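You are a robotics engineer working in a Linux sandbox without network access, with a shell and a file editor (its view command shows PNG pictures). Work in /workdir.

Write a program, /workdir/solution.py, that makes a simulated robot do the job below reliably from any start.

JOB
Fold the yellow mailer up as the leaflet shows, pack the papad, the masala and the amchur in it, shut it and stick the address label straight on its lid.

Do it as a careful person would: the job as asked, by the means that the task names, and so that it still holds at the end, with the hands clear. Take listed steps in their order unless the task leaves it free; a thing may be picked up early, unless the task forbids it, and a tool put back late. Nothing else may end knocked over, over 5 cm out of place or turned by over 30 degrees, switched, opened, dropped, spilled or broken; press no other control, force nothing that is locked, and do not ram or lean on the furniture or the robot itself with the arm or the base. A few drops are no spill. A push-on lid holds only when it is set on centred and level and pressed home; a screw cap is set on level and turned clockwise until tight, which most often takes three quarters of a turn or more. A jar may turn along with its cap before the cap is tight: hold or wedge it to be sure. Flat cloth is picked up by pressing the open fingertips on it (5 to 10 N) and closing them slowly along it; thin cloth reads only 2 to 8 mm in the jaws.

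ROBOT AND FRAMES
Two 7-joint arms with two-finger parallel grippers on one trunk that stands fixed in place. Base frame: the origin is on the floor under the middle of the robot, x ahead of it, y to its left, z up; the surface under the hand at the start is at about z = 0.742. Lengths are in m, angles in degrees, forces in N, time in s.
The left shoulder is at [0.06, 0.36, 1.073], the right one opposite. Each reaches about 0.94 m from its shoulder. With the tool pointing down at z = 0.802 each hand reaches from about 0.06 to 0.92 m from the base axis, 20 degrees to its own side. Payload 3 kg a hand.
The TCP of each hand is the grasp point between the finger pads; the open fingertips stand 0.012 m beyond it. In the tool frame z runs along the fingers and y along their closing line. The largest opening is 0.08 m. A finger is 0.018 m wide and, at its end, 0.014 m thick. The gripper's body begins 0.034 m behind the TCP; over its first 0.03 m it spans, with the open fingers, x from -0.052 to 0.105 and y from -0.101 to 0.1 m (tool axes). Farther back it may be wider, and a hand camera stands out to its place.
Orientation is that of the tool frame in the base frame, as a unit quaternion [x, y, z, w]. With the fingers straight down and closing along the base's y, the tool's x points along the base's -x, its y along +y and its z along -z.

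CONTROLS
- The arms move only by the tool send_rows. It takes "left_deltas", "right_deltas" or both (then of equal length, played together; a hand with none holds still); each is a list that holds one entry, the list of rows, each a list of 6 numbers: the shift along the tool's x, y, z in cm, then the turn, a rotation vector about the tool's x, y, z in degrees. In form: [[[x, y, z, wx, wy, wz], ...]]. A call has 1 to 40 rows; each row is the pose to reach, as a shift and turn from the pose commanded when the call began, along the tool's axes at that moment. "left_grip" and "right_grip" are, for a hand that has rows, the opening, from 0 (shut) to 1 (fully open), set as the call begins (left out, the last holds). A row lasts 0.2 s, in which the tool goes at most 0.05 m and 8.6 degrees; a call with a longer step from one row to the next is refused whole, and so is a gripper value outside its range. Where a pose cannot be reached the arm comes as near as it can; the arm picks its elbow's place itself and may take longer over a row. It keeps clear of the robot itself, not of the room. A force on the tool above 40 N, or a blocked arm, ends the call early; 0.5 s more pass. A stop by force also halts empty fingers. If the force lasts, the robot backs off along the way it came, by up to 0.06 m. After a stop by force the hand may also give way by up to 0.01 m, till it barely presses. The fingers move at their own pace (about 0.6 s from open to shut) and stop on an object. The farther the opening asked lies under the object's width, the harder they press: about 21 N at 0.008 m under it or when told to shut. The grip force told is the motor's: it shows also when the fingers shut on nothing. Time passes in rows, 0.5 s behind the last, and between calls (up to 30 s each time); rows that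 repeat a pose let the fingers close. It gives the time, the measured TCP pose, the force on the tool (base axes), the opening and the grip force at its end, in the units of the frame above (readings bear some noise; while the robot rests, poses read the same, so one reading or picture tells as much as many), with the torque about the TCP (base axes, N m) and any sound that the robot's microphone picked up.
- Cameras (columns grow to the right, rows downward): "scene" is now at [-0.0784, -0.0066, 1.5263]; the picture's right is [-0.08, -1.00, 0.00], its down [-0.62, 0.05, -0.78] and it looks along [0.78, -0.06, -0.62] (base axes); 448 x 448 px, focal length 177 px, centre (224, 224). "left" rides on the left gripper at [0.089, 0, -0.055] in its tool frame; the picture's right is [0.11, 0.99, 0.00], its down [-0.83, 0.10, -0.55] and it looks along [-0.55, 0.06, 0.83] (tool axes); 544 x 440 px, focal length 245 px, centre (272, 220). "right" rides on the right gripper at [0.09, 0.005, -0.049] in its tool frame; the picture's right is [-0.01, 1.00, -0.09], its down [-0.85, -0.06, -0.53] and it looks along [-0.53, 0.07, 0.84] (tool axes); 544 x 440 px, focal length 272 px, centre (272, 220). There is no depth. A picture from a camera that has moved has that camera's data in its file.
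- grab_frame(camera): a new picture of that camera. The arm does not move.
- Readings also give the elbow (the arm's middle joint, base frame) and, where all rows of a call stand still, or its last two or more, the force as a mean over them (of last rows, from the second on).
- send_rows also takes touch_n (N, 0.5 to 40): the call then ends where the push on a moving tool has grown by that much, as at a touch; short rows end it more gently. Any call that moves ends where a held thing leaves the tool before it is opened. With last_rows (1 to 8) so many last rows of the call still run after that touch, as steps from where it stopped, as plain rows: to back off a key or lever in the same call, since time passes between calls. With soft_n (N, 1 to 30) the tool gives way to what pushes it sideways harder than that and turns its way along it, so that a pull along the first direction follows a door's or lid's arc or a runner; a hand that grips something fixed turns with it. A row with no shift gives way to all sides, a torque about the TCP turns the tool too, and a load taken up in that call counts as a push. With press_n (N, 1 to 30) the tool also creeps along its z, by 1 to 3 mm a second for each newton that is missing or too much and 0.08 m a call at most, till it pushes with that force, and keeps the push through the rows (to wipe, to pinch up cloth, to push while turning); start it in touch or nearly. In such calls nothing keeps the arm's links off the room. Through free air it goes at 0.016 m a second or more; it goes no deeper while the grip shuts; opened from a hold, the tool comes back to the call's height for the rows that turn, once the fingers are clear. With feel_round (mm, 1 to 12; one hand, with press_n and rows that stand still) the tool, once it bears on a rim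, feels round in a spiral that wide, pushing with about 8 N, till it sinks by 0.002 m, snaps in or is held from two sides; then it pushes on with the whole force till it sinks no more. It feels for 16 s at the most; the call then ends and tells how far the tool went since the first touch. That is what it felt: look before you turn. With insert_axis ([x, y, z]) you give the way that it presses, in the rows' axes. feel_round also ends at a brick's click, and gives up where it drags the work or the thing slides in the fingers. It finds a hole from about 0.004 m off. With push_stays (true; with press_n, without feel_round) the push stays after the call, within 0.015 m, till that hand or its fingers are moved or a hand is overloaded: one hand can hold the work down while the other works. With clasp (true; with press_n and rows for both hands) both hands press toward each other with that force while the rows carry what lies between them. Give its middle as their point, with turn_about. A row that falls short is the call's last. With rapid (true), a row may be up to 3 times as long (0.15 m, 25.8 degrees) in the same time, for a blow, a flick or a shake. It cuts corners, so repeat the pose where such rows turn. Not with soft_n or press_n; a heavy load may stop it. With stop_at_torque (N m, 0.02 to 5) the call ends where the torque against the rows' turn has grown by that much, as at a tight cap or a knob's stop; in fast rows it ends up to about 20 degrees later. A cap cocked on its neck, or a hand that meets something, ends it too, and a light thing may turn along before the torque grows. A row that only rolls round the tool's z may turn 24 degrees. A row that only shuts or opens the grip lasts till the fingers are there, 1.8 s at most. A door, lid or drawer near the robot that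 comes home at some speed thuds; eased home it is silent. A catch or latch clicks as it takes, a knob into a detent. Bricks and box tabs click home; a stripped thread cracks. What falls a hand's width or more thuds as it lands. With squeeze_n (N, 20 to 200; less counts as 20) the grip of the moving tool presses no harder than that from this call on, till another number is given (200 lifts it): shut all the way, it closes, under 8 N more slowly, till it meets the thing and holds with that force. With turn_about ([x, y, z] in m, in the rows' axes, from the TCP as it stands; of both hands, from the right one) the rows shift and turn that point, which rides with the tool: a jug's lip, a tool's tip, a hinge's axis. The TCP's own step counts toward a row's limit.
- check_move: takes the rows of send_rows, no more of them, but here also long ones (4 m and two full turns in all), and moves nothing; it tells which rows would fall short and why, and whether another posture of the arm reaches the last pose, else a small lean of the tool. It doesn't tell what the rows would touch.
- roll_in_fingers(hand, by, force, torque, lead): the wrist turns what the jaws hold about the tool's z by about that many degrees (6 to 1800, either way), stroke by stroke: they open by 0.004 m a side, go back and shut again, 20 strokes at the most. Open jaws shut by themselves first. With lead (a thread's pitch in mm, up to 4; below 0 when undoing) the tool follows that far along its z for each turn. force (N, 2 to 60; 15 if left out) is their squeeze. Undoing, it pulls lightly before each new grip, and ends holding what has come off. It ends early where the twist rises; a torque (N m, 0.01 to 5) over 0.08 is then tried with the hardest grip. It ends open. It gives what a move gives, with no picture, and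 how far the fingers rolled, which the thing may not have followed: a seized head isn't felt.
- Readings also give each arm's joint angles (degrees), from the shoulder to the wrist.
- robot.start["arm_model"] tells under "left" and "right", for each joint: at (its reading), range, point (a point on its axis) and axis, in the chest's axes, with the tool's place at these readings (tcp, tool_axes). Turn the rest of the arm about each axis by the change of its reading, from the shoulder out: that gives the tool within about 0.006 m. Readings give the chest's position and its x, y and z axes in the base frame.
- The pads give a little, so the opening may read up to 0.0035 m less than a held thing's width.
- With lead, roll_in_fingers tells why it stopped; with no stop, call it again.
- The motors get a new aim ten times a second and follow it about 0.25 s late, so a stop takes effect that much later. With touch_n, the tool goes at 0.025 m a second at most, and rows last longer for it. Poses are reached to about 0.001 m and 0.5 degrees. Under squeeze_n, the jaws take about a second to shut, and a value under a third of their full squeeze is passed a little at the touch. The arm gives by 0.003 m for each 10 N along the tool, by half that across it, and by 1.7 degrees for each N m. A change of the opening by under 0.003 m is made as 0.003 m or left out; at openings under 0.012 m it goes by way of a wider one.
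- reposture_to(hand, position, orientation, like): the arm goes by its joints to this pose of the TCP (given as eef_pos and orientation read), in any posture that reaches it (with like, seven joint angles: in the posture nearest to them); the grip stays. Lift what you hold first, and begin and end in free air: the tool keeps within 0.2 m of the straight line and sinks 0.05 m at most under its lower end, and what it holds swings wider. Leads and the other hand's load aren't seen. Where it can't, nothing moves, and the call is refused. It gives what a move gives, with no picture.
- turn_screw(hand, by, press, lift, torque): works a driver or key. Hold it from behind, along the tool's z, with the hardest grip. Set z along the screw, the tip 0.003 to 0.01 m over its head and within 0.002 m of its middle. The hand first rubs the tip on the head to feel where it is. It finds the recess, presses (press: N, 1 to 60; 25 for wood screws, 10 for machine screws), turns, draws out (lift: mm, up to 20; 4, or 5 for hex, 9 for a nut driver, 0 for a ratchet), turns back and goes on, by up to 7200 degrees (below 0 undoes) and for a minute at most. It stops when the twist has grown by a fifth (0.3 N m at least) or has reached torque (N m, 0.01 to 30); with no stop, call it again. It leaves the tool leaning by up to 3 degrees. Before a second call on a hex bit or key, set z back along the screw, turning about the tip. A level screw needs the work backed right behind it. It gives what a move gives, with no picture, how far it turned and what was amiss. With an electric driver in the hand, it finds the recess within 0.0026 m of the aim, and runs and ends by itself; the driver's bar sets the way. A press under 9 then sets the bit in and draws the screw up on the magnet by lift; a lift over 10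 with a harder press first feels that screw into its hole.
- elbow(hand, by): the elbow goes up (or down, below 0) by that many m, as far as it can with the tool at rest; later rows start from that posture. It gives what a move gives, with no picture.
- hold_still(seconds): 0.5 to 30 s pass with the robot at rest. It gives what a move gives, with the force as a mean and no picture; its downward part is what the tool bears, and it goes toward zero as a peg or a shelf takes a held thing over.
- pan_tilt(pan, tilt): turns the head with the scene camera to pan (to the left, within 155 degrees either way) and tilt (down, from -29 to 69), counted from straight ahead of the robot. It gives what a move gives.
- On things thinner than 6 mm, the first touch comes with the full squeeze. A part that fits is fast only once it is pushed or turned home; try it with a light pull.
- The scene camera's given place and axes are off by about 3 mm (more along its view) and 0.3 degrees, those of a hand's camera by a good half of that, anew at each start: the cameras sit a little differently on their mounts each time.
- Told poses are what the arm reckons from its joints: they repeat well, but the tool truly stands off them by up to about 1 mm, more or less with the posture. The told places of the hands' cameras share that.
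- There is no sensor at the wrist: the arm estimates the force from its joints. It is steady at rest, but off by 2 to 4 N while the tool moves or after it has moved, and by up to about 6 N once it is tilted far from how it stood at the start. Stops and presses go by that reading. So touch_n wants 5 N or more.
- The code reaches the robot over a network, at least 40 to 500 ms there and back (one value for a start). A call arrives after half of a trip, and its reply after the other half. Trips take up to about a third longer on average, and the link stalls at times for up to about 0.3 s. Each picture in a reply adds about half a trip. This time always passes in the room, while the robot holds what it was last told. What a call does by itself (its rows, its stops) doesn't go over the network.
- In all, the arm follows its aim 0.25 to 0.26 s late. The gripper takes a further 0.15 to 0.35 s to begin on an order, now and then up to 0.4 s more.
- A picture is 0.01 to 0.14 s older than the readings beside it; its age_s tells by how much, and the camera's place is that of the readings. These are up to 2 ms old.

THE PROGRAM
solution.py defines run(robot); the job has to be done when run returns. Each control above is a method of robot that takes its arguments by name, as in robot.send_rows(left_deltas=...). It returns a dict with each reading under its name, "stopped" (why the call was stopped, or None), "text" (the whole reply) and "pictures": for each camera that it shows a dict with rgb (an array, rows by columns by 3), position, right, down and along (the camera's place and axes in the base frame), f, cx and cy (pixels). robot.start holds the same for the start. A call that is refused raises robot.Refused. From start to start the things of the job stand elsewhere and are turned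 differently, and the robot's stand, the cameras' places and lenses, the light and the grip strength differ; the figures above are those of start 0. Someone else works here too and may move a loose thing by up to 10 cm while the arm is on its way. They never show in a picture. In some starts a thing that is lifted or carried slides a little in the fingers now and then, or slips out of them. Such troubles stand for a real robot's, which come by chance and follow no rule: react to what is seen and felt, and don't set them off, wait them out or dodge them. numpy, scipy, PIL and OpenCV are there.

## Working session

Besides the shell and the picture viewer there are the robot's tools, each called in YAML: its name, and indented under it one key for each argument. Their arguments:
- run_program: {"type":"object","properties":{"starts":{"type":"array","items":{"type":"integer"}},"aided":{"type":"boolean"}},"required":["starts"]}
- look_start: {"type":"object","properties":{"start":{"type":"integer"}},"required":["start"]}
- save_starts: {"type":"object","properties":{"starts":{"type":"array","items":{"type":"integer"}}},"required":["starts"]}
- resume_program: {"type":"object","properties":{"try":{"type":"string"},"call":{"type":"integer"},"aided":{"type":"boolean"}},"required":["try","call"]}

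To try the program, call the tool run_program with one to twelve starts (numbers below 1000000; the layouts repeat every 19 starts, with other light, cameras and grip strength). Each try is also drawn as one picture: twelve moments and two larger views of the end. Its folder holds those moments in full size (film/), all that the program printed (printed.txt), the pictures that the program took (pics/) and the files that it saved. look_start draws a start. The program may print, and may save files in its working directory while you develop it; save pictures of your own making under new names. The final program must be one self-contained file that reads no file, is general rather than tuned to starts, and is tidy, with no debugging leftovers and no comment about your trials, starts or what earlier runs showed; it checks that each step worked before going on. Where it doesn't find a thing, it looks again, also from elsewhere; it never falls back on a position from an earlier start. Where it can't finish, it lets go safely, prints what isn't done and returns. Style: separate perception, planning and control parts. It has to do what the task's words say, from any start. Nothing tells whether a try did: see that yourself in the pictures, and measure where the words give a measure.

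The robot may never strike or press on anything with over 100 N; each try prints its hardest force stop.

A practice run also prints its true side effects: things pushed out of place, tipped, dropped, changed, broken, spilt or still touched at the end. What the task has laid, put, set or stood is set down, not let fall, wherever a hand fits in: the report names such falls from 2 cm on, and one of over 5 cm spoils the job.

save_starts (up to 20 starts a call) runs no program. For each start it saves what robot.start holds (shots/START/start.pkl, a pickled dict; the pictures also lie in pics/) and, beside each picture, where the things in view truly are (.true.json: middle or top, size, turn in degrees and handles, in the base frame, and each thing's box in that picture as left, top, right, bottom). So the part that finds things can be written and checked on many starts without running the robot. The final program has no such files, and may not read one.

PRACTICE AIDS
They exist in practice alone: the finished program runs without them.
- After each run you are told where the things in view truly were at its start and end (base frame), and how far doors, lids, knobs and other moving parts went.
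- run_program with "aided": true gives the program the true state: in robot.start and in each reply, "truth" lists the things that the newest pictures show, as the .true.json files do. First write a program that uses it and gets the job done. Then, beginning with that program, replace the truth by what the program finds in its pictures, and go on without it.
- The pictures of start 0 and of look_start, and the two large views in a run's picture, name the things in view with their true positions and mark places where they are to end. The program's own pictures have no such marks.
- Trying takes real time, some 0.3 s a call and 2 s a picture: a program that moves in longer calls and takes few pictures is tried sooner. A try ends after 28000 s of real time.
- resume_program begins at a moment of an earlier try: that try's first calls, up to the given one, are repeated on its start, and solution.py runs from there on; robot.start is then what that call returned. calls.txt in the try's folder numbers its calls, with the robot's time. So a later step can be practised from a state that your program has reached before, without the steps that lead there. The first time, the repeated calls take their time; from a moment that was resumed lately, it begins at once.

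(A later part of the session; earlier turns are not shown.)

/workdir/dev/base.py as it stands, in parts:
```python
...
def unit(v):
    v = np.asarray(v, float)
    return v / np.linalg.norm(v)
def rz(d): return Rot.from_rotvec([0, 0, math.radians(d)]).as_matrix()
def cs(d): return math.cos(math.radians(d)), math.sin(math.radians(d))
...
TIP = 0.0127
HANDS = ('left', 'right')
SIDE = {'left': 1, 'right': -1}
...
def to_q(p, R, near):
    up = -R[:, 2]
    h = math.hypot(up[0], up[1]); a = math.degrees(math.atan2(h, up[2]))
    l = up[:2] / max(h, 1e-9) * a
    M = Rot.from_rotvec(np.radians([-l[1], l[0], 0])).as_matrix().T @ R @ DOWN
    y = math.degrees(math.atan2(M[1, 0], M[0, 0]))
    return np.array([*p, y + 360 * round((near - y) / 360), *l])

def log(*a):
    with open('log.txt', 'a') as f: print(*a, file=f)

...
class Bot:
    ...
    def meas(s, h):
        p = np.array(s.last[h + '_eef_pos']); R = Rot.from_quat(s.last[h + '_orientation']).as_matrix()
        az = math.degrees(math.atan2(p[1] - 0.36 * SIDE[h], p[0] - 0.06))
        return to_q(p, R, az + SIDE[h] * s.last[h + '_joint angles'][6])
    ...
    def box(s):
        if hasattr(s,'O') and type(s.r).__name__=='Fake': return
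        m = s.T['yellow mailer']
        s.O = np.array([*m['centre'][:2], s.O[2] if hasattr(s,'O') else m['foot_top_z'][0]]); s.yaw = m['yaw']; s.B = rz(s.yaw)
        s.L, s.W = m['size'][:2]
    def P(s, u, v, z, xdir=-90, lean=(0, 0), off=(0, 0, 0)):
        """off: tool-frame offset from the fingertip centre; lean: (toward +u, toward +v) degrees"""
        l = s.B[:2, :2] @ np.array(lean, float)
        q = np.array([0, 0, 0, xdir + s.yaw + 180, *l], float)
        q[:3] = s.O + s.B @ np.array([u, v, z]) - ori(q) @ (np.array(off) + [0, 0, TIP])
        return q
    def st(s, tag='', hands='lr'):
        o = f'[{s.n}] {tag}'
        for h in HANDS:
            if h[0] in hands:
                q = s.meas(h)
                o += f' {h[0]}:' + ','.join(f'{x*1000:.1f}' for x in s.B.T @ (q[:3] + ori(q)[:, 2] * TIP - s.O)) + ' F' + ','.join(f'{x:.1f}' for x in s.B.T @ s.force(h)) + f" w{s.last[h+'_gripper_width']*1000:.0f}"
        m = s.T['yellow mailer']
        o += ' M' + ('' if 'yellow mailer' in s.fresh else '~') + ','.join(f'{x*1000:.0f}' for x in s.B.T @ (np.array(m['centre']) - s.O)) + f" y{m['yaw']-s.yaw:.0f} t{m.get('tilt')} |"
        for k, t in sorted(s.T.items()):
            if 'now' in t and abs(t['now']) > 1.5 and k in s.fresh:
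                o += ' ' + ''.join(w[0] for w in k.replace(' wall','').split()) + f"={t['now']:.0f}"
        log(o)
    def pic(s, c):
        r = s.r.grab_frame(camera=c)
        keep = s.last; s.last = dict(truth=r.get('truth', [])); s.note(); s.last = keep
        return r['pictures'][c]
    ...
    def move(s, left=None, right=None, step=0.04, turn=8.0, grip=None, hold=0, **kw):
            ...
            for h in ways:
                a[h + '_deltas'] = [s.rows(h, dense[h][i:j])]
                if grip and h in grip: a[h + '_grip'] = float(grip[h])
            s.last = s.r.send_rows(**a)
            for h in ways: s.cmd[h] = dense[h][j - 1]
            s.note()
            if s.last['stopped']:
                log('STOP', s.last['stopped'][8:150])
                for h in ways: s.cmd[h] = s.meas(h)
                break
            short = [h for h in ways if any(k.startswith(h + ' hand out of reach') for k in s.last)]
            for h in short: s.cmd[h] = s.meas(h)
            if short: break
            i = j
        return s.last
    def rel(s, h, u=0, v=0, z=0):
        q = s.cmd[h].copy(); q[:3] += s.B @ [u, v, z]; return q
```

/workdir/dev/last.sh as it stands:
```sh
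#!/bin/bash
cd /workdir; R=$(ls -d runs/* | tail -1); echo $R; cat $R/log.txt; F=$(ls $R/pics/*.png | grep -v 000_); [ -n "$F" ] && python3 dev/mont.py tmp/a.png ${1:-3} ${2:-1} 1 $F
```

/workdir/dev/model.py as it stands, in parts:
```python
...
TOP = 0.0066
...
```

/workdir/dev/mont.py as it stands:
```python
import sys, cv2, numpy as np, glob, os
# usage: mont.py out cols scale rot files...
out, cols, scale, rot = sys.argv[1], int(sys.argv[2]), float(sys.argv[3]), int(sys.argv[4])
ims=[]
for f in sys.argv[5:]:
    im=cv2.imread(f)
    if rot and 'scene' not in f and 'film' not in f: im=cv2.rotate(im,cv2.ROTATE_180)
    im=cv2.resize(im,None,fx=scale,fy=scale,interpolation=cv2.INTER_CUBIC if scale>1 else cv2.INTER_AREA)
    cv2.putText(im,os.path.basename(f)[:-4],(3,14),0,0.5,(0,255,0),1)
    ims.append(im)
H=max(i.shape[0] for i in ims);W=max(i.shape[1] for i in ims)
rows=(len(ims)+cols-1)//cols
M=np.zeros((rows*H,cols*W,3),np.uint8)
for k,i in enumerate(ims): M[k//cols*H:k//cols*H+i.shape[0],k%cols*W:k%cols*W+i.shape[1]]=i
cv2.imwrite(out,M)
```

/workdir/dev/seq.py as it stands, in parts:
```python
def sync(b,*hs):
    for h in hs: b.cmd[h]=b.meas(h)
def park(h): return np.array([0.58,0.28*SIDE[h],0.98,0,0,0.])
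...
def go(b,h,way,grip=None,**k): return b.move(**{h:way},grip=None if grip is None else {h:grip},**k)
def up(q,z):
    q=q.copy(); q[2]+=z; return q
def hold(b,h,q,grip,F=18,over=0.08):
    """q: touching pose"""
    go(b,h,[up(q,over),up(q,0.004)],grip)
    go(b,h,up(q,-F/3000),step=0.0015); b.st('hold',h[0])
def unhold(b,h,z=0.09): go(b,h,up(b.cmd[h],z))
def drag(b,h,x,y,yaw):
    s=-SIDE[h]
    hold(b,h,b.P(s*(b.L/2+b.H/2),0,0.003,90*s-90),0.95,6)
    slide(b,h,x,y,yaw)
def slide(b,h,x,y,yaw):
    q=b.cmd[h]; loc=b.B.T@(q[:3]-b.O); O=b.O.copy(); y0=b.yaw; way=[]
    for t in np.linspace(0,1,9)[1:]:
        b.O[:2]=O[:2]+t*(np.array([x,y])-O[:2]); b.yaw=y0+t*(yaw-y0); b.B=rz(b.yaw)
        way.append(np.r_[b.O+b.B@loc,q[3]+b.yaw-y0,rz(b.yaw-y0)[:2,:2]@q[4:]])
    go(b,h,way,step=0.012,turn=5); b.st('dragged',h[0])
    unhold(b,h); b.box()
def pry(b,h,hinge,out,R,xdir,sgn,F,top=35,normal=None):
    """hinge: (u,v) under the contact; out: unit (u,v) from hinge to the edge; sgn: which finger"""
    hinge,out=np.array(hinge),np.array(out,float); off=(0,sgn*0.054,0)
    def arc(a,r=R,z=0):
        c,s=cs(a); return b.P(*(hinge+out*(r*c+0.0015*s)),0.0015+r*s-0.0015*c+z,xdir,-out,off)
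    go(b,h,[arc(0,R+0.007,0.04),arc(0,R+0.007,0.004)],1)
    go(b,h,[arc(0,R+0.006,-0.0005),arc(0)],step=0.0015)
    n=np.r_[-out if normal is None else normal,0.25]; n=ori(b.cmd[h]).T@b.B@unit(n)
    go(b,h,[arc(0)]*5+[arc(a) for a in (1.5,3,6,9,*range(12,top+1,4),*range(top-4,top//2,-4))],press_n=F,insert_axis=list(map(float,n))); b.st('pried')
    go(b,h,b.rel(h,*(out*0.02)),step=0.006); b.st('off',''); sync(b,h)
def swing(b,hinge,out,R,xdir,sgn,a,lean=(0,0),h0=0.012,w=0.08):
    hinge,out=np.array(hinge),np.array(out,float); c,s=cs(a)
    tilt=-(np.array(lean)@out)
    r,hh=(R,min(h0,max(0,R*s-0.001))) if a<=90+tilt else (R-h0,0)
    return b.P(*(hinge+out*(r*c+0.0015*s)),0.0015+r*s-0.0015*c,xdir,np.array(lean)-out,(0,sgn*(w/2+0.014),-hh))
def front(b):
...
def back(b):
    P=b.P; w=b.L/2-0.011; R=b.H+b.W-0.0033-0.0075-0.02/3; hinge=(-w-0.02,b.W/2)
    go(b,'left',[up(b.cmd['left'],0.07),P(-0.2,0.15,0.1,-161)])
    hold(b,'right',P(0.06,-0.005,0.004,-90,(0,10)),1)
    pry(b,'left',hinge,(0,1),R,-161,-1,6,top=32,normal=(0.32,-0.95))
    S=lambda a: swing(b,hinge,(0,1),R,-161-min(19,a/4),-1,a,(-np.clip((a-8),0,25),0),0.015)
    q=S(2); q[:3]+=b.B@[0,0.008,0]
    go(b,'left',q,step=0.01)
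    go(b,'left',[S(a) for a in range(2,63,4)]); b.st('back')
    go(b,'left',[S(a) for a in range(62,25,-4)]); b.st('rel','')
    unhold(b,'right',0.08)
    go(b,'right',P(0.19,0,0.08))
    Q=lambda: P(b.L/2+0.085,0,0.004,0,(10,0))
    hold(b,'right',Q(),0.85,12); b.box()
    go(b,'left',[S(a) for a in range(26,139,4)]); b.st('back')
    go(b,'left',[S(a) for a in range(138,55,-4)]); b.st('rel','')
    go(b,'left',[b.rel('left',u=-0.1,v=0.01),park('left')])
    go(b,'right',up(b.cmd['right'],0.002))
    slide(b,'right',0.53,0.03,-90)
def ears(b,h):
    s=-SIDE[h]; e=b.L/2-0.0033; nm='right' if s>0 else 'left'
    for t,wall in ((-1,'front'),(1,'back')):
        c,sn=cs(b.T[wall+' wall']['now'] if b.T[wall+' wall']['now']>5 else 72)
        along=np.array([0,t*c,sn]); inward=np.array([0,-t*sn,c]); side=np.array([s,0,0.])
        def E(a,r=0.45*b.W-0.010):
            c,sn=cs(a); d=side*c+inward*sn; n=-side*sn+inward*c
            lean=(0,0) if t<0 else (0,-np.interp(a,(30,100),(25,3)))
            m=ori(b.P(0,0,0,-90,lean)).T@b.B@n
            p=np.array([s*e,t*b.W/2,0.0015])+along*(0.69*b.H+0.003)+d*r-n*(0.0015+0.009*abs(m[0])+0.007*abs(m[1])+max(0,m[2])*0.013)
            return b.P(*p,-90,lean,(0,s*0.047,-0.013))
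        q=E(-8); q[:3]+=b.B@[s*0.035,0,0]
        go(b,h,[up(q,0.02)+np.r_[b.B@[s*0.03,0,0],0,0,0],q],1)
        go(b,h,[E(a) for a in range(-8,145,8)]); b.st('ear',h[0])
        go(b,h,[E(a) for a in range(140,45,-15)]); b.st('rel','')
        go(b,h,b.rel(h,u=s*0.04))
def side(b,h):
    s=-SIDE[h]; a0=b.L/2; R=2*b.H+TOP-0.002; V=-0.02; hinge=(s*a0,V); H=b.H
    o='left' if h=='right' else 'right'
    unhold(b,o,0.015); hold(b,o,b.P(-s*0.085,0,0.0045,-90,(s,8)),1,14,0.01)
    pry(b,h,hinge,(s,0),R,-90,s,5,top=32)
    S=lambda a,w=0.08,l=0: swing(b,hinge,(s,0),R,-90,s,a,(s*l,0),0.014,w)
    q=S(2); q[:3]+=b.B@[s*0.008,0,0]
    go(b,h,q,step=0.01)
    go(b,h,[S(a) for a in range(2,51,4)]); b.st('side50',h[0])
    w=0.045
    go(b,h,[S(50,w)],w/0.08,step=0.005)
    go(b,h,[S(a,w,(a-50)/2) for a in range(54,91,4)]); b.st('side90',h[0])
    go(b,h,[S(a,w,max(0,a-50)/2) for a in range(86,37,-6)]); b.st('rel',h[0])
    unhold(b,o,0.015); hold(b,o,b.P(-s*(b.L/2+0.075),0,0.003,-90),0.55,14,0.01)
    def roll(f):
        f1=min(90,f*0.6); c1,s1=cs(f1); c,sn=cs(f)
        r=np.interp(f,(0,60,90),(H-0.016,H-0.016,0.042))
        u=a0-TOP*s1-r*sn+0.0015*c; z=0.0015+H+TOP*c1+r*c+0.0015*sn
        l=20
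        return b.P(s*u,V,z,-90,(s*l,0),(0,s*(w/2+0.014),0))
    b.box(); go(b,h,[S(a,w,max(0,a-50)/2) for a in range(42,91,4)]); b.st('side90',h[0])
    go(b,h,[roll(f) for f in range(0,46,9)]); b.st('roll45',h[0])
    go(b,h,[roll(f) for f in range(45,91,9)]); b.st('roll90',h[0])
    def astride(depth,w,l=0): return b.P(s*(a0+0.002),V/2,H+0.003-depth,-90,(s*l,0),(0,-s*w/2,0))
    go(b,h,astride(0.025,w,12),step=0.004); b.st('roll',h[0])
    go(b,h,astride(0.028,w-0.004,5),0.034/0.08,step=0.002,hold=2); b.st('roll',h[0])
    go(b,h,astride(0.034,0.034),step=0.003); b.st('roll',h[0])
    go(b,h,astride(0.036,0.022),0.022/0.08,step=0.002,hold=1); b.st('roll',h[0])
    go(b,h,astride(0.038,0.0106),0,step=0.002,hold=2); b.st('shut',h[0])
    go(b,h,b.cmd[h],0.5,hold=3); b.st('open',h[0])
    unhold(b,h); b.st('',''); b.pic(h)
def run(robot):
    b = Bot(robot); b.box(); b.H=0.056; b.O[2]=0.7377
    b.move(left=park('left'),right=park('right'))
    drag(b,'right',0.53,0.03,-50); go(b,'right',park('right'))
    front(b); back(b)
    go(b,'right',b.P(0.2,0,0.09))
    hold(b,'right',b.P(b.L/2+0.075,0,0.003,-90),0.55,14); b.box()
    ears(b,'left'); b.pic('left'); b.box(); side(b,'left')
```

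run_program:
  starts: [3]
  aided: true

```text
start 3: the program ran to its end; ended at 212 s after 80 calls; force stops 1, the hardest at 40 N; side effects: none; picture: runs/021_start3/film.png
truly, at the start (base frame, m): yellow mailer middle [0.543, 0.049, 0.739], turned -89.0 degrees; papad middle [0.458, 0.416, 0.747], turned 4.0 degrees; yellow mailer inside top [0.547, 0.049, 0.74], turned -89.0 degrees; masala middle [0.639, 0.458, 0.747], turned 0.0 degrees; amchur middle [0.612, 0.359, 0.747], turned 178.0 degrees; address label middle [0.703, -0.347, 0.813], turned -51.0 degrees; yellow mailer right inner wall middle [0.546, -0.129, 0.739], turned to -0.0 degrees (shut 90.0, open 0.0); yellow mailer right wall top middle [0.546, -0.098, 0.739], turned to -0.0 degrees (shut 90.0, open 0.0); yellow mailer right outer wall middle [0.545, -0.067, 0.739], turned to -0.0 degrees (shut 90.0, open 0.0); yellow mailer right back ear middle [0.624, -0.058, 0.739], turned to 0.0 degrees (shut 90.0, open 0.0); yellow mailer right front ear middle [0.466, -0.06, 0.739], turned to -0.0 degrees (shut 90.0, open 0.0); yellow mailer right lid wing middle [0.705, -0.046, 0.739], turned to 0.0 degrees (shut 90.0, open 0.0); yellow mailer back wall middle [0.624, 0.05, 0.739], turned to -0.0 degrees (shut 90.0, open 0.0); yellow mailer front wall middle [0.463, 0.048, 0.739], turned to 0.0 degrees (shut 90.0, open 0.0); yellow mailer lid middle [0.703, 0.052, 0.739], turned to -0.0 degrees (shut 90.0, open 0.0); label feeder middle [0.738, -0.319, 0.775], turned -51.0 degrees
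truly, at the end (base frame, m): yellow mailer middle [0.605, 0.016, 0.739], turned -79.0 degrees; papad middle [0.458, 0.416, 0.747], turned 4.0 degrees; yellow mailer inside top [0.609, 0.017, 0.741], turned -79.0 degrees; masala middle [0.639, 0.458, 0.747], turned 0.0 degrees; amchur middle [0.612, 0.359, 0.747], turned 178.0 degrees; address label middle [0.703, -0.347, 0.813], turned -51.0 degrees; yellow mailer right wall top middle [0.634, -0.129, 0.739], turned to 0.0 degrees (shut 90.0, open 0.0); yellow mailer right inner wall middle [0.64, -0.159, 0.739], turned to -0.0 degrees (shut 90.0, open 0.0); yellow mailer right outer wall middle [0.628, -0.098, 0.739], turned to 0.0 degrees (shut 90.0, open 0.0); yellow mailer right front ear middle [0.565, -0.102, 0.764], turned to -0.2 degrees (shut 90.0, open 0.0); yellow mailer right back ear middle [0.704, -0.075, 0.739], turned to 0.0 degrees (shut 90.0, open 0.0); yellow mailer left front ear middle [0.523, 0.11, 0.764], turned to 1.4 degrees (shut 90.0, open 0.0); yellow mailer left outer wall middle [0.583, 0.13, 0.739], turned to 0.7 degrees (shut 90.0, open 0.0); yellow mailer left wall top middle [0.577, 0.161, 0.74], turned to 0.1 degrees (shut 90.0, open 0.0); yellow mailer front wall middle [0.543, 0.004, 0.765], turned to 68.8 degrees (shut 90.0, open 0.0); yellow mailer left inner wall middle [0.571, 0.191, 0.74], turned to -0.0 degrees (shut 90.0, open 0.0)
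truly, parts that move: yellow mailer right inner wall turns from 90 (shut) to 0 (open) degrees: -0 at the start, -0 to -0 on the way, -0 at the end; yellow mailer right wall top turns from 90 (shut) to 0 (open) degrees: -0 at the start, -0 to -0 on the way, 0 at the end; yellow mailer right outer wall turns from 90 (shut) to 0 (open) degrees: -0 at the start, -0 to 0.1 on the way, 0 at the end; yellow mailer right back ear turns from 90 (shut) to 0 (open) degrees: 0 at the start, 0 to 0 on the way, 0 at the end; yellow mailer right front ear turns from 90 (shut) to 0 (open) degrees: -0 at the start, -0.2 to -0 on the way, -0.2 at the end; yellow mailer right lid wing turns from 90 (shut) to 0 (open) degrees: 0 at the start, 0 to 0 on the way, 0 at the end; yellow mailer back wall turns from 90 (shut) to 0 (open) degrees: -0 at the start, -0 to 0.2 on the way, -0 at the end; yellow mailer front wall turns from 90 (shut) to 0 (open) degrees: 0 at the start, 0 to 134.2 on the way, 68.8 at the end
```

```bash
cd /workdir; dev/last.sh
```

```text
runs/021_start3
[3] hold r:116.8,0.1,2.4 F1.6,-0.2,6.7 w76 M0,0,1 y0 t0 |
[4] dragged r:116.4,-0.0,2.5 F1.3,0.3,5.1 w76 M-4,27,1 y-28 t0 |
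[8] hold l:-35.0,14.9,4.9 F-0.5,-5.3,15.9 w80 M0,0,1 y0 t0 |
[13] pried l:-34.4,16.1,5.1 F1.8,4.2,13.3 w80 r:35.1,-146.8,21.6 F-1.1,0.2,3.2 w80 M-0,4,1 y1 t0 | f=7
[14] off M-0,4,1 y1 t0 | f=7
[17] hold l:-75.2,15.5,4.9 F-1.9,-3.6,15.9 w80 M0,0,1 y0 t0 | f=7
[20] front l:-75.3,16.4,5.1 F-0.4,4.0,12.9 w80 r:60.0,-75.6,32.6 F-2.1,-1.9,7.5 w80 M1,3,1 y1 t0 | f=134
[21] rel M1,3,1 y1 t0 | f=69
[25] hold r:60.3,-4.9,3.7 F1.3,-2.8,13.2 w80 M-0,-1,1 y0 t0 | f=69
STOP in row 11 (left hand): the force on the tool passed its limit at 40 N (the readings are from after the stop); the commanded pose is now the me
[28] pried l:-108.4,216.6,57.1 F1.6,0.1,0.7 w80 r:60.5,-3.9,3.8 F-0.8,-0.5,5.0 w80 M3,-7,1 y0 t0 | f=69
[29] off M3,-7,1 y0 t0 | f=69
[31] back l:-94.3,175.9,113.9 F0.9,0.7,0.1 w80 r:60.3,-3.8,3.8 F-1.6,0.1,4.4 w80 M4,-6,1 y0 t0 | f=69
[32] rel M4,-6,1 y0 t0 | f=69
[36] hold r:174.4,1.4,5.2 F0.2,0.9,4.0 w68 M4,-6,1 y0 t0 |
[37] back l:-97.1,12.1,89.3 F0.2,0.7,1.0 w80 r:170.5,7.5,5.4 F0.8,-0.4,4.2 w68 M0,0,1 y0 t0 |
[38] rel M0,0,1 y0 t0 |
[41] dragged r:170.4,7.8,6.7 F-0.2,2.4,2.2 w68 M-16,19,1 y14 t0 | f=69
[45] hold r:163.9,1.1,4.0 F0.8,-0.4,3.8 w44 M0,0,1 y0 t0 | f=69
[47] ear l:-110.9,-34.5,39.2 F0.9,1.4,-0.4 w80 M32,45,1 y-4 t0 | f=69
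[48] rel M32,45,1 y-4 t0 | f=69
[51] ear l:-110.5,33.6,39.2 F0.6,-0.0,-0.6 w80 M32,45,1 y-4 t0 |
[52] rel M32,45,1 y-4 t0 |
[57] hold r:85.2,0.8,5.2 F0.2,1.9,2.5 w80 M0,0,1 y0 t0 | f=69
[60] pried l:-222.3,-19.8,49.0 F0.4,-0.1,-0.1 w80 r:85.2,1.0,5.1 F-1.2,1.4,2.0 w80 M11,3,1 y1 t0 | f=69
[61] off M11,3,1 y1 t0 | f=69
[63] side50 l:-218.6,-20.7,77.0 F1.6,0.1,0.4 w80 M11,3,1 y1 t0 | f=69
[65] side90 l:-124.1,-20.2,92.3 F0.5,1.4,0.5 w45 M11,3,1 y1 t0 | f=69
[66] rel l:-217.9,-20.5,58.7 F1.7,-1.0,-0.6 w45 M11,3,1 y1 t0 | f=69
[69] hold r:164.1,1.1,3.4 F1.9,0.7,2.4 w44 M11,3,1 y1 t0 | f=69
[70] side90 l:-123.3,-20.6,92.4 F0.6,0.3,0.6 w45 M0,0,1 y0 t0 |
[71] roll45 l:-92.1,-20.8,79.5 F-0.6,0.1,0.6 w45 M0,0,1 y0 t0 | f=69
[72] roll90 l:-75.4,-21.1,49.5 F-0.1,0.7,1.1 w45 M0,0,1 y0 t0 | f=69
[73] roll l:-68.0,-10.7,38.3 F0.9,0.4,0.1 w45 M0,0,1 y0 t0 | f=69
[74] roll l:-70.2,-10.5,32.8 F0.3,-0.5,0.1 w34 M0,0,1 y0 t0 | f=69
[75] roll l:-73.8,-10.3,24.3 F0.7,-0.9,-0.2 w34 M0,0,1 y0 t0 | f=69
[76] roll l:-79.7,-10.4,22.6 F-0.2,-1.1,1.3 w22 M0,0,1 y0 t0 | f=69
[77] shut l:-84.9,-10.7,20.2 F1.7,-0.8,0.3 w0 M0,0,1 y0 t0 |
[78] open l:-84.8,-10.9,20.2 F1.7,-0.8,0.4 w40 M0,0,1 y0 t0 |
[79]  M0,0,1 y0 t0 | f=69
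```

```bash
cd /workdir; python3 - <<'EOF'
s=open('dev/base.py').read()
s=s.replace("                for h in ways: s.cmd[h] = s.meas(h)\n                break","                for h in HANDS: s.cmd[h] = s.meas(h)\n                break")
open('dev/base.py','w').write(s)
EOF
cat > dev/x.py <<'EOF'
def run(robot):
    b = Bot(robot); b.box(); b.H=0.056; b.O[2]=0.7372; P=b.P
    b.cmd['right'][2]-=0.005
    w=b.L/2-0.011; R=b.H+b.W-0.0033-0.0075-0.02/3; hinge=np.array((-w-0.02,b.W/2)); out=np.array((0,1.)); h='left'
    def arc(a,r=R,z=0):
        c,s=cs(a); return b.P(*(hinge+out*(r*c+0.0015*s)+[(R-r)/3,0]),0.0015+r*s-0.0015*c+z,-161,-out,(0,-0.054,0))
    go(b,h,[arc(0,R+0.007,0.04),arc(0,R+0.007,0.004)],1)
    go(b,h,[arc(0,R+0.006,-0.0005)],step=0.0015); b.st('down')
    for d in (0.002,0,-0.0015,-0.003):
        go(b,h,arc(0,R+d),step=0.0015); b.st(f'in{d}')
    for a in (1,2,4,8,16):
        go(b,h,arc(a,R+d),step=0.004); b.st(f'up{a}')
    b.pic('left')
    go(b,h,arc(16,R+0.02)); b.st('off')
    go(b,h,park('left'))
    # friction: finger on the pinned card
    go(b,'right',up(b.cmd['right'],-0.004),step=0.001)
    for lean in ((0,0),(-15,0)):
        hold(b,'left',P(-0.165,0,0.003-lean[0]*0.0001,-180,lean),0,8,0.03)
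        for i in range(2):
            go(b,'left',b.rel('left',u=-0.008),step=0.002); b.st('slide')
        unhold(b,'left',0.03)
    go(b,h,park('left'))
    for i in range(2):
        go(b,'right',b.rel('right',u=0.015),step=0.002); b.st('drag','r'); log(b.last['right_ft_torque'])
EOF
cat > dev/mk.sh <<'EOF'
#!/bin/bash
cd /workdir; cat dev/base.py dev/model.py dev/seq.py $X > solution.py; [ -n "$1" ] && python3 dev/dry.py "$@"; true
EOF
X=dev/x.py dev/mk.sh 3 runs/021_start3 25
```

```text
time 49 calls 27
```

resume_program:
  try: "runs/021_start3"
  call: 25
  aided: true

```text
start 3: the program ran to its end; ended at 122 s after 28 calls; force stops 1, the hardest at 40 N; side effects: parcel is still touched; parcel right side is still touched; picture: runs/022_start3/film.png
truly, at the start (base frame, m): yellow mailer middle [0.543, 0.049, 0.739], turned -89.0 degrees; papad middle [0.458, 0.416, 0.747], turned 4.0 degrees; yellow mailer inside top [0.547, 0.049, 0.74], turned -89.0 degrees; masala middle [0.639, 0.458, 0.747], turned 0.0 degrees; amchur middle [0.612, 0.359, 0.747], turned 178.0 degrees; address label middle [0.703, -0.347, 0.813], turned -51.0 degrees; yellow mailer right inner wall middle [0.546, -0.129, 0.739], turned to -0.0 degrees (shut 90.0, open 0.0); yellow mailer right wall top middle [0.546, -0.098, 0.739], turned to -0.0 degrees (shut 90.0, open 0.0); yellow mailer right outer wall middle [0.545, -0.067, 0.739], turned to -0.0 degrees (shut 90.0, open 0.0); yellow mailer right back ear middle [0.624, -0.058, 0.739], turned to 0.0 degrees (shut 90.0, open 0.0); yellow mailer right front ear middle [0.466, -0.06, 0.739], turned to -0.0 degrees (shut 90.0, open 0.0); yellow mailer right lid wing middle [0.705, -0.046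, 0.739], turned to 0.0 degrees (shut 90.0, open 0.0); yellow mailer back wall middle [0.624, 0.05, 0.739], turned to -0.0 degrees (shut 90.0, open 0.0); yellow mailer front wall middle [0.463, 0.048, 0.739], turned to 0.0 degrees (shut 90.0, open 0.0); yellow mailer lid middle [0.703, 0.052, 0.739], turned to -0.0 degrees (shut 90.0, open 0.0); label feeder middle [0.738, -0.319, 0.775], turned -51.0 degrees
truly, at the end (base frame, m): yellow mailer middle [0.557, 0.025, 0.739], turned -75.0 degrees; papad middle [0.458, 0.416, 0.747], turned 4.0 degrees; yellow mailer inside top [0.561, 0.026, 0.74], turned -75.0 degrees; masala middle [0.639, 0.458, 0.747], turned 0.0 degrees; amchur middle [0.612, 0.359, 0.747], turned 178.0 degrees; address label middle [0.703, -0.347, 0.813], turned -51.0 degrees; yellow mailer right outer wall middle [0.586, -0.087, 0.739], turned to -0.0 degrees (shut 90.0, open 0.0); yellow mailer right front ear middle [0.524, -0.095, 0.764], turned to -0.2 degrees (shut 90.0, open 0.0); yellow mailer right wall top middle [0.594, -0.118, 0.739], turned to 0.0 degrees (shut 90.0, open 0.0); yellow mailer front wall middle [0.496, 0.01, 0.765], turned to 68.8 degrees (shut 90.0, open 0.0); yellow mailer right back ear middle [0.661, -0.059, 0.739], turned to 0.0 degrees (shut 90.0, open 0.0); yellow mailer back wall middle [0.635, 0.046, 0.739], turned to 0.0 degrees (shut 90.0, open 0.0); yellow mailer right inner wall middle [0.602, -0.147, 0.739], turned to -0.0 degrees (shut 90.0, open 0.0); yellow mailer right lid wing middle [0.737, -0.029, 0.739], turned to 0.0 degrees (shut 90.0, open 0.0); yellow mailer lid middle [0.712, 0.066, 0.739], turned to -0.0 degrees (shut 90.0, open 0.0); yellow mailer left outer wall middle [0.528, 0.138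, 0.739], turned to 0.0 degrees (shut 90.0, open 0.0)
truly, parts that move: yellow mailer right inner wall turns from 90 (shut) to 0 (open) degrees: -0 at the start, -0 to -0 on the way, -0 at the end; yellow mailer right wall top turns from 90 (shut) to 0 (open) degrees: -0 at the start, -0 to -0 on the way, 0 at the end; yellow mailer right outer wall turns from 90 (shut) to 0 (open) degrees: -0 at the start, -0 to 0.1 on the way, -0 at the end; yellow mailer right back ear turns from 90 (shut) to 0 (open) degrees: 0 at the start, 0 to 0 on the way, 0 at the end; yellow mailer right front ear turns from 90 (shut) to 0 (open) degrees: -0 at the start, -0.2 to -0 on the way, -0.2 at the end; yellow mailer right lid wing turns from 90 (shut) to 0 (open) degrees: 0 at the start, 0 to 0 on the way, 0 at the end; yellow mailer back wall turns from 90 (shut) to 0 (open) degrees: -0 at the start, -0 to 2.7 on the way, 0 at the end; yellow mailer front wall turns from 90 (shut) to 0 (open) degrees: 0 at the start, 0 to 134.2 on the way, 68.8 at the end
```

```bash
cd /workdir; dev/last.sh
```

```text
runs/022_start3
STOP in row 10 (left hand): the force on the tool passed its limit at 40 N (the readings are from after the stop); the commanded pose is now the me
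[2] down l:-115.7,254.5,6.4 F-0.2,-6.7,11.8 w80 r:60.6,-3.5,4.3 F-0.3,1.6,2.2 w80 M0,1,2 y0 t0 | f=69
[3] in0.002 l:-115.5,250.4,3.3 F-0.4,-3.8,6.7 w80 r:60.9,-3.1,4.2 F-0.2,1.8,2.5 w80 M0,1,2 y0 t0 | f=69
[4] in0 l:-115.1,249.5,3.1 F-1.0,-1.8,4.7 w80 r:60.9,-3.2,4.2 F0.2,1.3,2.5 w80 M0,1,2 y0 t0 | f=69
[5] in-0.0015 l:-115.4,247.2,1.8 F-0.5,0.9,3.2 w80 r:60.9,-3.1,4.3 F0.1,0.9,3.4 w80 M1,-1,2 y0 t0 | f=69
[6] in-0.003 l:-115.2,246.1,1.4 F-0.6,3.4,3.3 w80 r:61.0,-3.1,4.3 F-0.0,0.8,3.2 w80 M2,-1,2 y0 t0 | f=69
[7] up1 l:-115.0,244.9,2.0 F-0.8,2.2,0.0 w80 r:61.0,-3.1,4.2 F0.2,0.9,3.5 w80 M2,-3,2 y0 t0 | f=69
[8] up2 l:-114.7,245.0,5.5 F-0.1,1.5,0.0 w80 r:61.1,-3.1,4.2 F0.0,1.0,3.2 w80 M2,-3,2 y0 t0 | f=69
[9] up4 l:-113.6,244.7,11.1 F-0.4,1.0,-0.1 w80 r:61.1,-3.0,4.3 F0.4,0.2,4.2 w80 M2,-3,2 y0 t0 | b=3 f=69 l=2
[10] up8 l:-113.3,243.7,21.2 F-0.3,0.6,0.5 w80 r:61.0,-2.8,4.2 F0.0,1.7,2.9 w80 M2,-3,2 y0 t0 | f=69
[11] up16 l:-113.9,240.0,40.7 F-0.7,-1.1,1.1 w80 r:61.0,-2.8,4.2 F-0.2,2.1,2.7 w80 M2,-3,2 y0 t0 | f=69
[13] off l:-120.9,261.9,46.1 F-0.3,-2.2,-0.6 w80 r:61.0,-2.8,4.2 F0.0,1.8,3.2 w80 M2,-3,2 y0 t0 | f=69
[17] hold l:-165.4,-0.8,3.5 F-0.1,-1.6,3.1 w0 M2,-3,2 y0 t0 | f=69
[18] slide l:-171.0,-0.1,3.3 F5.0,0.6,3.2 w0 r:60.1,-2.6,4.3 F-0.8,-0.0,9.3 w80 M1,-2,2 y0 t0 | f=69
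[19] slide l:-179.1,-0.4,3.5 F6.4,-1.4,4.0 w0 r:60.0,-2.5,4.3 F-1.0,0.5,8.8 w80 M1,-2,2 y0 t0 | f=69
[22] hold l:-165.8,-0.6,5.5 F-0.7,-0.8,5.2 w0 M1,-2,2 y0 t0 | f=69
[23] slide l:-170.4,-0.1,5.6 F6.4,-0.0,8.0 w0 r:59.8,-2.5,4.3 F-1.6,0.7,8.9 w80 M1,-2,2 y0 t0 | f=69
[24] slide l:-178.2,-0.3,5.7 F7.3,-1.6,8.2 w0 r:59.6,-2.4,4.3 F-2.1,0.9,8.4 w80 M1,-2,2 y0 t0 | f=69
[27] drag r:73.3,-2.4,4.4 F-4.3,-0.4,8.9 w80 M13,-2,2 y0 t0 | f=69
[-0.06, 0.06, 0.15]
[28] drag r:88.2,-2.1,4.2 F-3.8,0.2,9.9 w80 M26,-2,2 y1 t0 | f=69
[-0.14, 0.01, 0.04]
```

```bash
cd /workdir; python3 - <<'EOF'
s=open('dev/seq.py').read()
a=s.index("def drag("); e=s.index("def pry(")
s=s[:a]+'''def drag(b,x,y,yaw,rho=0.09,d=None):
    if d is None: d=-90-(b.yaw+yaw)/2
    c,sn=cs(d)
    Q=lambda z: {h:b.P(-SIDE[h]*rho*c,-SIDE[h]*rho*sn,z,d-90-90*SIDE[h],(-SIDE[h]*10*c,-SIDE[h]*10*sn)) for h in HANDS}
    b.move(**Q(0.09),grip={h:0.1 for h in HANDS}); b.move(**Q(0.008)); b.move(**Q(0.0015),step=0.0015)
    O=b.O.copy(); y0=b.yaw; way=[]
    for t in np.linspace(0,1,9)[1:]:
        b.O[:2]=O[:2]+t*(np.array([x,y])-O[:2]); b.yaw=y0+t*(yaw-y0); b.B=rz(b.yaw); way.append(Q(0.0015))
    b.move(**{h:[w[h] for w in way] for h in HANDS},step=0.012,turn=6); b.st('dragged')
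    b.move(**Q(0.09)); b.box()
'''+s[e:]
s=s.replace("normal,0.25]","normal,-0.2]")
s=s.replace("    return b.P(*(hinge+out*(r*c+0.0015*s)),0.0015+r*s-0.0015*c,xdir,np.array","    return b.P(*(hinge+out*(r*c+0.0015*s-0.0025*max(c,0))),0.0015+r*s-0.0015*c,xdir,np.array")
s=s.replace("""    go(b,'left',[b.rel('left',u=-0.1,v=0.01),park('left')])
    go(b,'right',up(b.cmd['right'],0.002))
    slide(b,'right',0.53,0.03,-90)
""","""    go(b,'left',b.rel('left',u=-0.1,v=0.01))
    unhold(b,'right'); b.box()
    drag(b,0.53,0.03,-90,b.L/2+0.085,0)
""")
s=s.replace("drag(b,'right',0.53,0.03,-50)","drag(b,0.51,0.03,-50)")
open('dev/seq.py','w').write(s)
EOF
dev/mk.sh 3
```

```text
time 220 calls 82
```

run_program:
  starts: [3]
  aided: true

```text
start 3: the program ran to its end; ended at 223 s after 84 calls; force stops 4, the hardest at 46 N; side effects: parcel right inner is still touched; picture: runs/023_start3/film.png
truly, at the start (base frame, m): yellow mailer middle [0.543, 0.049, 0.739], turned -89.0 degrees; papad middle [0.458, 0.416, 0.747], turned 4.0 degrees; yellow mailer inside top [0.547, 0.049, 0.74], turned -89.0 degrees; masala middle [0.639, 0.458, 0.747], turned 0.0 degrees; amchur middle [0.612, 0.359, 0.747], turned 178.0 degrees; address label middle [0.703, -0.347, 0.813], turned -51.0 degrees; yellow mailer right inner wall middle [0.546, -0.129, 0.739], turned to -0.0 degrees (shut 90.0, open 0.0); yellow mailer right wall top middle [0.546, -0.098, 0.739], turned to -0.0 degrees (shut 90.0, open 0.0); yellow mailer right outer wall middle [0.545, -0.067, 0.739], turned to -0.0 degrees (shut 90.0, open 0.0); yellow mailer right back ear middle [0.624, -0.058, 0.739], turned to 0.0 degrees (shut 90.0, open 0.0); yellow mailer right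 front ear middle [0.466, -0.06, 0.739], turned to -0.0 degrees (shut 90.0, open 0.0); yellow mailer right lid wing middle [0.705, -0.046, 0.739], turned to 0.0 degrees (shut 90.0, open 0.0); yellow mailer back wall middle [0.624, 0.05, 0.739], turned to -0.0 degrees (shut 90.0, open 0.0); yellow mailer front wall middle [0.463, 0.048, 0.739], turned to 0.0 degrees (shut 90.0, open 0.0); yellow mailer lid middle [0.703, 0.052, 0.739], turned to -0.0 degrees (shut 90.0, open 0.0); label feeder middle [0.738, -0.319, 0.775], turned -51.0 degrees
truly, at the end (base frame, m): yellow mailer middle [0.542, 0.006, 0.739], turned -87.0 degrees; papad middle [0.458, 0.416, 0.747], turned 4.0 degrees; yellow mailer inside top [0.546, 0.006, 0.741], turned -87.0 degrees; masala middle [0.639, 0.458, 0.747], turned 0.0 degrees; amchur middle [0.612, 0.359, 0.747], turned 178.0 degrees; yellow mailer right wall top middle [0.549, -0.142, 0.739], turned to -0.0 degrees (shut 90.0, open 0.0); yellow mailer right inner wall middle [0.551, -0.172, 0.739], turned to 0.0 degrees (shut 90.0, open 0.0); yellow mailer right outer wall middle [0.548, -0.11, 0.739], turned to -0.0 degrees (shut 90.0, open 0.0); yellow mailer right front ear middle [0.482, -0.105, 0.762], turned to -1.2 degrees (shut 90.0, open 0.0); yellow mailer right back ear middle [0.616, -0.099, 0.76], turned to 0.0 degrees (shut 90.0, open 0.0); yellow mailer left inner wall middle [0.537, 0.113, 0.811], turned to 54.5 degrees (shut 90.0, open 0.0); yellow mailer left wall top middle [0.536, 0.129, 0.787], turned to 20.8 degrees (shut 90.0, open 0.0); yellow mailer left front ear middle [0.492, 0.095, 0.773], turned to 74.8 degrees (shut 90.0, open 0.0); yellow mailer left lid wing middle [0.638, 0.108, 0.834], turned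 to 1.4 degrees (shut 90.0, open 0.0); yellow mailer left outer wall middle [0.537, 0.111, 0.761], turned to 53.1 degrees (shut 90.0, open 0.0); yellow mailer left back ear middle [0.589, 0.104, 0.773], turned to 64.0 degrees (shut 90.0, open 0.0)
truly, parts that move: yellow mailer right inner wall turns from 90 (shut) to 0 (open) degrees: -0 at the start, -0.1 to 0.1 on the way, 0 at the end; yellow mailer right wall top turns from 90 (shut) to 0 (open) degrees: -0 at the start, -0.1 to 0.2 on the way, -0 at the end; yellow mailer right outer wall turns from 90 (shut) to 0 (open) degrees: -0 at the start, -0.4 to 0.6 on the way, -0 at the end; yellow mailer right back ear turns from 90 (shut) to 0 (open) degrees: 0 at the start, 0 to 0 on the way, 0 at the end; yellow mailer right front ear turns from 90 (shut) to 0 (open) degrees: -0 at the start, -1.3 to -0 on the way, -1.2 at the end; yellow mailer right lid wing turns from 90 (shut) to 0 (open) degrees: 0 at the start, 0 to 0 on the way, 0 at the end; yellow mailer back wall turns from 90 (shut) to 0 (open) degrees: -0 at the start, -0 to 55.3 on the way, 50.2 at the end; yellow mailer front wall turns from 90 (shut) to 0 (open) degrees: 0 at the start, 0 to 135.3 on the way, 62.6 at the end
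```

```bash
cd /workdir; dev/last.sh
```

```text
runs/023_start3
[5] dragged l:-84.2,34.0,4.4 F-0.4,3.5,9.6 w8 r:84.2,-32.0,3.9 F0.0,-4.3,7.9 w9 M1,2,1 y-10 t0 |
[9] hold l:-34.6,15.5,5.2 F-3.8,-5.3,17.2 w80 M0,0,1 y0 t0 |
[14] pried l:-34.2,16.2,5.2 F-1.8,4.1,14.5 w80 r:36.5,-157.5,17.7 F3.1,-9.3,3.8 w79 M1,1,1 y1 t0 | f=17
[15] off M1,1,1 y1 t0 | f=8
[18] hold l:-75.2,15.3,4.8 F-5.0,-3.1,18.6 w80 M0,0,1 y0 t0 | f=8
[21] front l:-74.4,15.8,5.0 F-0.9,5.0,15.4 w80 r:59.1,-76.1,32.1 F-3.0,-2.5,6.7 w80 M0,2,1 y1 t0 | f=135
[22] rel M0,2,1 y1 t0 | f=70
[26] hold r:60.1,-4.4,3.6 F1.6,-5.6,16.0 w80 M0,-1,1 y0 t0 | f=70
[29] pried l:-115.4,236.5,50.1 F-4.5,6.0,2.3 w79 r:60.1,-4.5,3.6 F2.2,-4.7,15.9 w80 M0,-1,1 y0 t0 | b=14 f=70 llw=4 l=9
[30] off M0,-1,1 y0 t0 | b=2 f=70
[32] back l:-95.3,176.6,114.2 F-2.8,2.0,2.5 w80 r:60.8,-4.4,3.8 F3.1,-3.6,15.6 w80 M0,-1,1 y-1 t0 | b=36 f=70 llw=5 l=39
[33] rel M0,-1,1 y0 t0 | b=10 f=70 llw=2 l=22
[37] hold r:173.0,0.4,3.7 F-2.3,-4.1,11.9 w68 M3,-7,1 y0 t0 | l=16
[38] back l:-98.1,12.3,90.5 F0.5,1.3,2.7 w80 r:171.0,7.0,3.6 F2.5,-5.4,13.5 w68 M2,-1,1 y1 t0 | llw=8
[39] rel M2,-1,1 y1 t0 | l=20
[45] dragged l:-174.2,0.1,4.2 F-0.6,-4.0,9.2 w8 r:173.9,2.0,3.9 F1.1,3.1,7.5 w7 M1,-5,1 y6 t0 |
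[49] hold r:163.1,0.5,2.2 F1.7,-2.2,13.6 w44 M0,0,1 y0 t0 |
[51] ear l:-111.5,-34.5,39.6 F0.2,-0.2,0.7 w80 M0,2,1 y0 t0 | lfe=146
[52] rel M0,2,1 y0 t0 | lfe=75
[55] ear l:-112.0,47.1,43.3 F-0.9,-1.2,0.0 w80 M10,2,2 y-2 t0 | lbe=122
[56] rel M10,2,1 y-2 t0 | lbe=61
[61] hold r:84.3,0.6,3.4 F3.2,-2.2,14.0 w80 M-1,0,1 y0 t0 | b=51 f=63
[64] pried l:-249.0,-19.6,39.9 F-6.6,0.8,2.5 w79 r:84.2,0.7,3.4 F3.2,-2.1,14.3 w80 M-1,0,1 y0 t0 | b=51 f=63 li=12 lt=13
[65] off M-1,0,1 y0 t0 | b=51 f=63
[67] side50 l:-218.2,-20.5,77.5 F-0.7,-0.4,1.6 w80 M-1,0,1 y0 t0 | b=51 f=63 li=14 lo=31 lt=19
[69] side90 l:-125.1,-20.4,93.0 F-0.8,0.3,1.2 w45 M-1,0,1 y0 t0 | lbe=70 lfe=75 li=12 lo=63 lt=42
[70] rel l:-216.9,-20.2,59.2 F0.9,0.4,0.6 w45 M-1,0,1 y0 t0 | b=50 f=63 li=2 lo=26 lt=21
[73] hold r:163.1,-0.1,2.2 F3.0,-4.1,16.8 w44 M1,1,1 y0 t0 | lbe=61 lfe=75 lo=25 lt=20
[74] side90 l:-125.0,-20.1,92.6 F-2.1,0.9,0.1 w45 M0,1,2 y0 t1 | lbe=75 lfe=79 li=6 lo=70 lt=33
[75] roll45 l:-92.8,-20.4,80.8 F-0.7,0.4,0.9 w45 M0,1,1 y1 t0 | lbe=86 lfe=86 li=11 lo=84 lt=42
[76] roll90 l:-75.3,-19.8,53.6 F1.2,-0.7,9.1 w45 M0,1,1 y1 t0 | lbe=93 lfe=92 li=73 lo=91 lt=21
[77] roll l:-68.6,-11.4,52.5 F-8.1,-14.0,33.8 w45 M1,7,1 y-1 t0 | lbe=100 lfe=104 li=77 lo=97 lt=17
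STOP in row 2 (left hand): the force on the tool passed its limit at 46 N (the readings are from after the stop); the commanded pose is now the mea
[78] roll l:-62.9,-9.4,55.4 F1.9,0.5,9.8 w35 M3,9,1 y-1 t0 | lbe=102 lfe=106 li=74 lo=97 lt=19
STOP in row 8 (left hand): the force on the tool passed its limit at 46 N (the readings are from after the stop); the commanded pose is now the mea
[79] roll l:-63.5,-8.2,55.6 F3.0,0.1,6.3 w34 M3,10,1 y-1 t0 | lbe=102 lfe=104 li=75 lo=97 lt=20
STOP in row 10 (left hand): the force on the tool passed its limit at 42 N (the readings are from after the stop); the commanded pose is now the me
[80] roll l:-68.1,-6.2,58.0 F-1.7,0.0,10.1 w37 M5,11,1 y-1 t0 | lbe=90 lfe=88 li=74 lo=88 lt=27
STOP in row 10 (left hand): the force on the tool passed its limit at 43 N (the readings are from after the stop); the commanded pose is now the me
[81] shut l:-72.9,-4.4,60.8 F-1.0,-0.0,6.2 w25 M10,12,1 y-2 t0 | lbe=101 lfe=102 li=70 lo=96 lt=28
[82] open l:-71.4,-4.0,62.3 F-0.0,-0.2,1.3 w40 M12,12,1 y-1 t0 | lbe=90 lfe=88 li=68 lo=88 lt=27
[83]  M13,12,1 y-1 t0 | lfe=75 li=54 lo=53 lt=21
```

```bash
cd /workdir; python3 - <<'EOF'
s=open('dev/base.py').read()
s=s.replace("    def st(s,","""    def G(s, p, z, x, near=-90, off=(0, 0, 0)):
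        z = unit(z); x = unit(np.array(x, float) - z * (z @ x)); R = s.B @ np.column_stack([x, np.cross(z, x), z])
        return to_q(s.O + s.B @ np.array(p) - R @ (np.array(off) + [0, 0, TIP]), R, near + s.yaw + 180)
    def st(s,""")
open('dev/base.py','w').write(s)
s=open('dev/seq.py').read()
a=s.index("    go(b,'left',[S(a) for a in range(2,63,4)])"); e=s.index("def ears(")
s=s[:a]+'''    go(b,'left',[S(a) for a in range(2,75,4)]); b.st('back')
    go(b,'left',[S(a) for a in range(74,21,-4)]); b.st('rel','')
    go(b,'left',b.rel('left',u=-0.06,v=0.02,z=0.03))
    back2(b)
def corner(b,s,bk,l,out=0.0,down=0.0):
    c,sn=cs(bk); c2,s2=cs(bk+l); chain=np.array([0,c2,s2]); side=np.array([s,0,0.]); d=unit(chain+side)
    p=np.array([s*(b.L/2-0.011),b.W/2+b.H*c,0.0015+b.H*sn-down])+chain*(b.W-0.0033)+d*(out-0.022)
    return b.G(p,-d,side-chain,90*s-90)
def back2(b):
    P=b.P; C=lambda *a,**k: corner(b,-1,*a,**k)
    go(b,'left',[C(28,22,0.06),C(28,22)],1); b.st('astride')
    go(b,'left',C(28,22),0,hold=2); b.st('pinched')
    go(b,'left',[C(a,22-(a-28)*0.4) for a in range(28,69,4)]); b.st('up')
    unhold(b,'right',0.08)
    go(b,'right',P(0.19,0,0.08))
    hold(b,'right',P(b.L/2+0.085,0,0.004,0,(10,0)),0.85,16)
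    go(b,'left',[C(a,6) for a in range(68,139,5)]); b.st('over')
    go(b,'left',[C(138,l) for l in range(6,-45,-5)]); b.st('lidback')
    go(b,'left',[C(a,np.interp(a,(72,138),(-12,-44))) for a in range(137,71,-5)]); b.st('rest')
    unhold(b,'right')
    O=b.O.copy(); y0=b.yaw; way=[]
    for t in np.linspace(0,1,9)[1:]:
        b.O[:2]=O[:2]+t*(np.array([0.53,0.03])-O[:2]); b.yaw=y0+t*(-90-y0); b.B=rz(b.yaw); way.append(C(72,-12))
    go(b,'left',way,step=0.012); b.st('moved','l')
    go(b,'left',C(72,-12),0.8,hold=2); go(b,'left',[C(72,-12,0.06),P(-0.22,0,0.12)]); b.st('free',''); b.box()
'''+s[e:]
s=s.replace("b.P(b.L/2+0.075,0,0.003,-90),0.55","b.P(b.L/2+0.082,0,0.003,-90),0.35").replace("(b.L/2+0.075),0,0.003,-90),0.55","(b.L/2+0.082),0,0.003,-90),0.35")
s=s.replace("    w=0.045\n","    w=0.036\n").replace("-90,s,5,top=32","-90,s,3.5,top=32")
a=s.index("    def roll(f):"); e=s.index("    go(b,h,b.cmd[h],0.5,hold=3)")
s=s[:a]+'''    def roll(f):
        c1,s1=cs(min(45,f*0.6)); c,sn=cs(f); l=np.interp(f,(70,130),(20,5))
        r,y=(0.042,w/2+0.014) if f<70 else (0.028,w/2)
        u=a0+0.003-TOP*s1-r*sn+0.0015*c; z=0.0015+H+TOP*c1+r*c+0.0015*sn
        return b.P(s*u,V,z,-90,(s*l,0),(0,s*y,0))
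    b.box(); go(b,h,[S(a,w,max(0,a-50)/2) for a in range(42,91,4)]); b.st('side90',h[0])
    for f0,f1 in ((0,45),(45,90),(90,110),(110,130)):
        go(b,h,[roll(f) for f in np.linspace(f0,f1,5)]); b.st(f'roll{f1}',h[0])
    def astride(depth,w,l=0,gap=0.002): return b.P(s*(a0+gap),V,H+0.003-depth,-90,(s*l,0),(0,-s*w/2,0))
    go(b,h,astride(0.026,w,0,0.006),step=0.003); b.st('roll',h[0]); b.pic(h)
    go(b,h,astride(0.029,0.024,0,0.004),0.024/0.08,step=0.002,hold=1); b.st('roll',h[0])
    go(b,h,astride(0.036,0.024,0,0.004),step=0.003); b.st('roll',h[0]); b.pic(h)
    go(b,h,astride(0.037,0.0106),0,step=0.002,hold=2); b.st('shut',h[0])
'''+s[e:]
s=s.replace("b.T[wall+' wall']['now'] if b.T[wall+' wall']['now']>5 else 72","72")
open('dev/seq.py','w').write(s)
EOF
cat > dev/x.py <<'EOF'
def run(robot):
    b = Bot(robot); b.box(); b.H=0.056; b.O[2]=0.7377; P=b.P
    b.cmd['left'][2]-=0.005
    go(b,'left',up(b.cmd['left'],0.015)); sync(b,'left'); b.cmd['left']
    back(b)
    go(b,'right',b.P(0.2,0,0.09))
    hold(b,'right',b.P(b.L/2+0.082,0,0.003,-90),0.35,14); b.box()
    ears(b,'left'); b.pic('left'); b.box(); side(b,'left')
EOF
X=dev/x.py dev/mk.sh 3 runs/023_start3 23
```

```text
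call 20 back2+8: 197 ('fing', 'pilot') row 9/29 left unreachable
call 21 back2+9: 196 ('fing', 'box') row 9/11 left unreachable
time 166 calls 63
```

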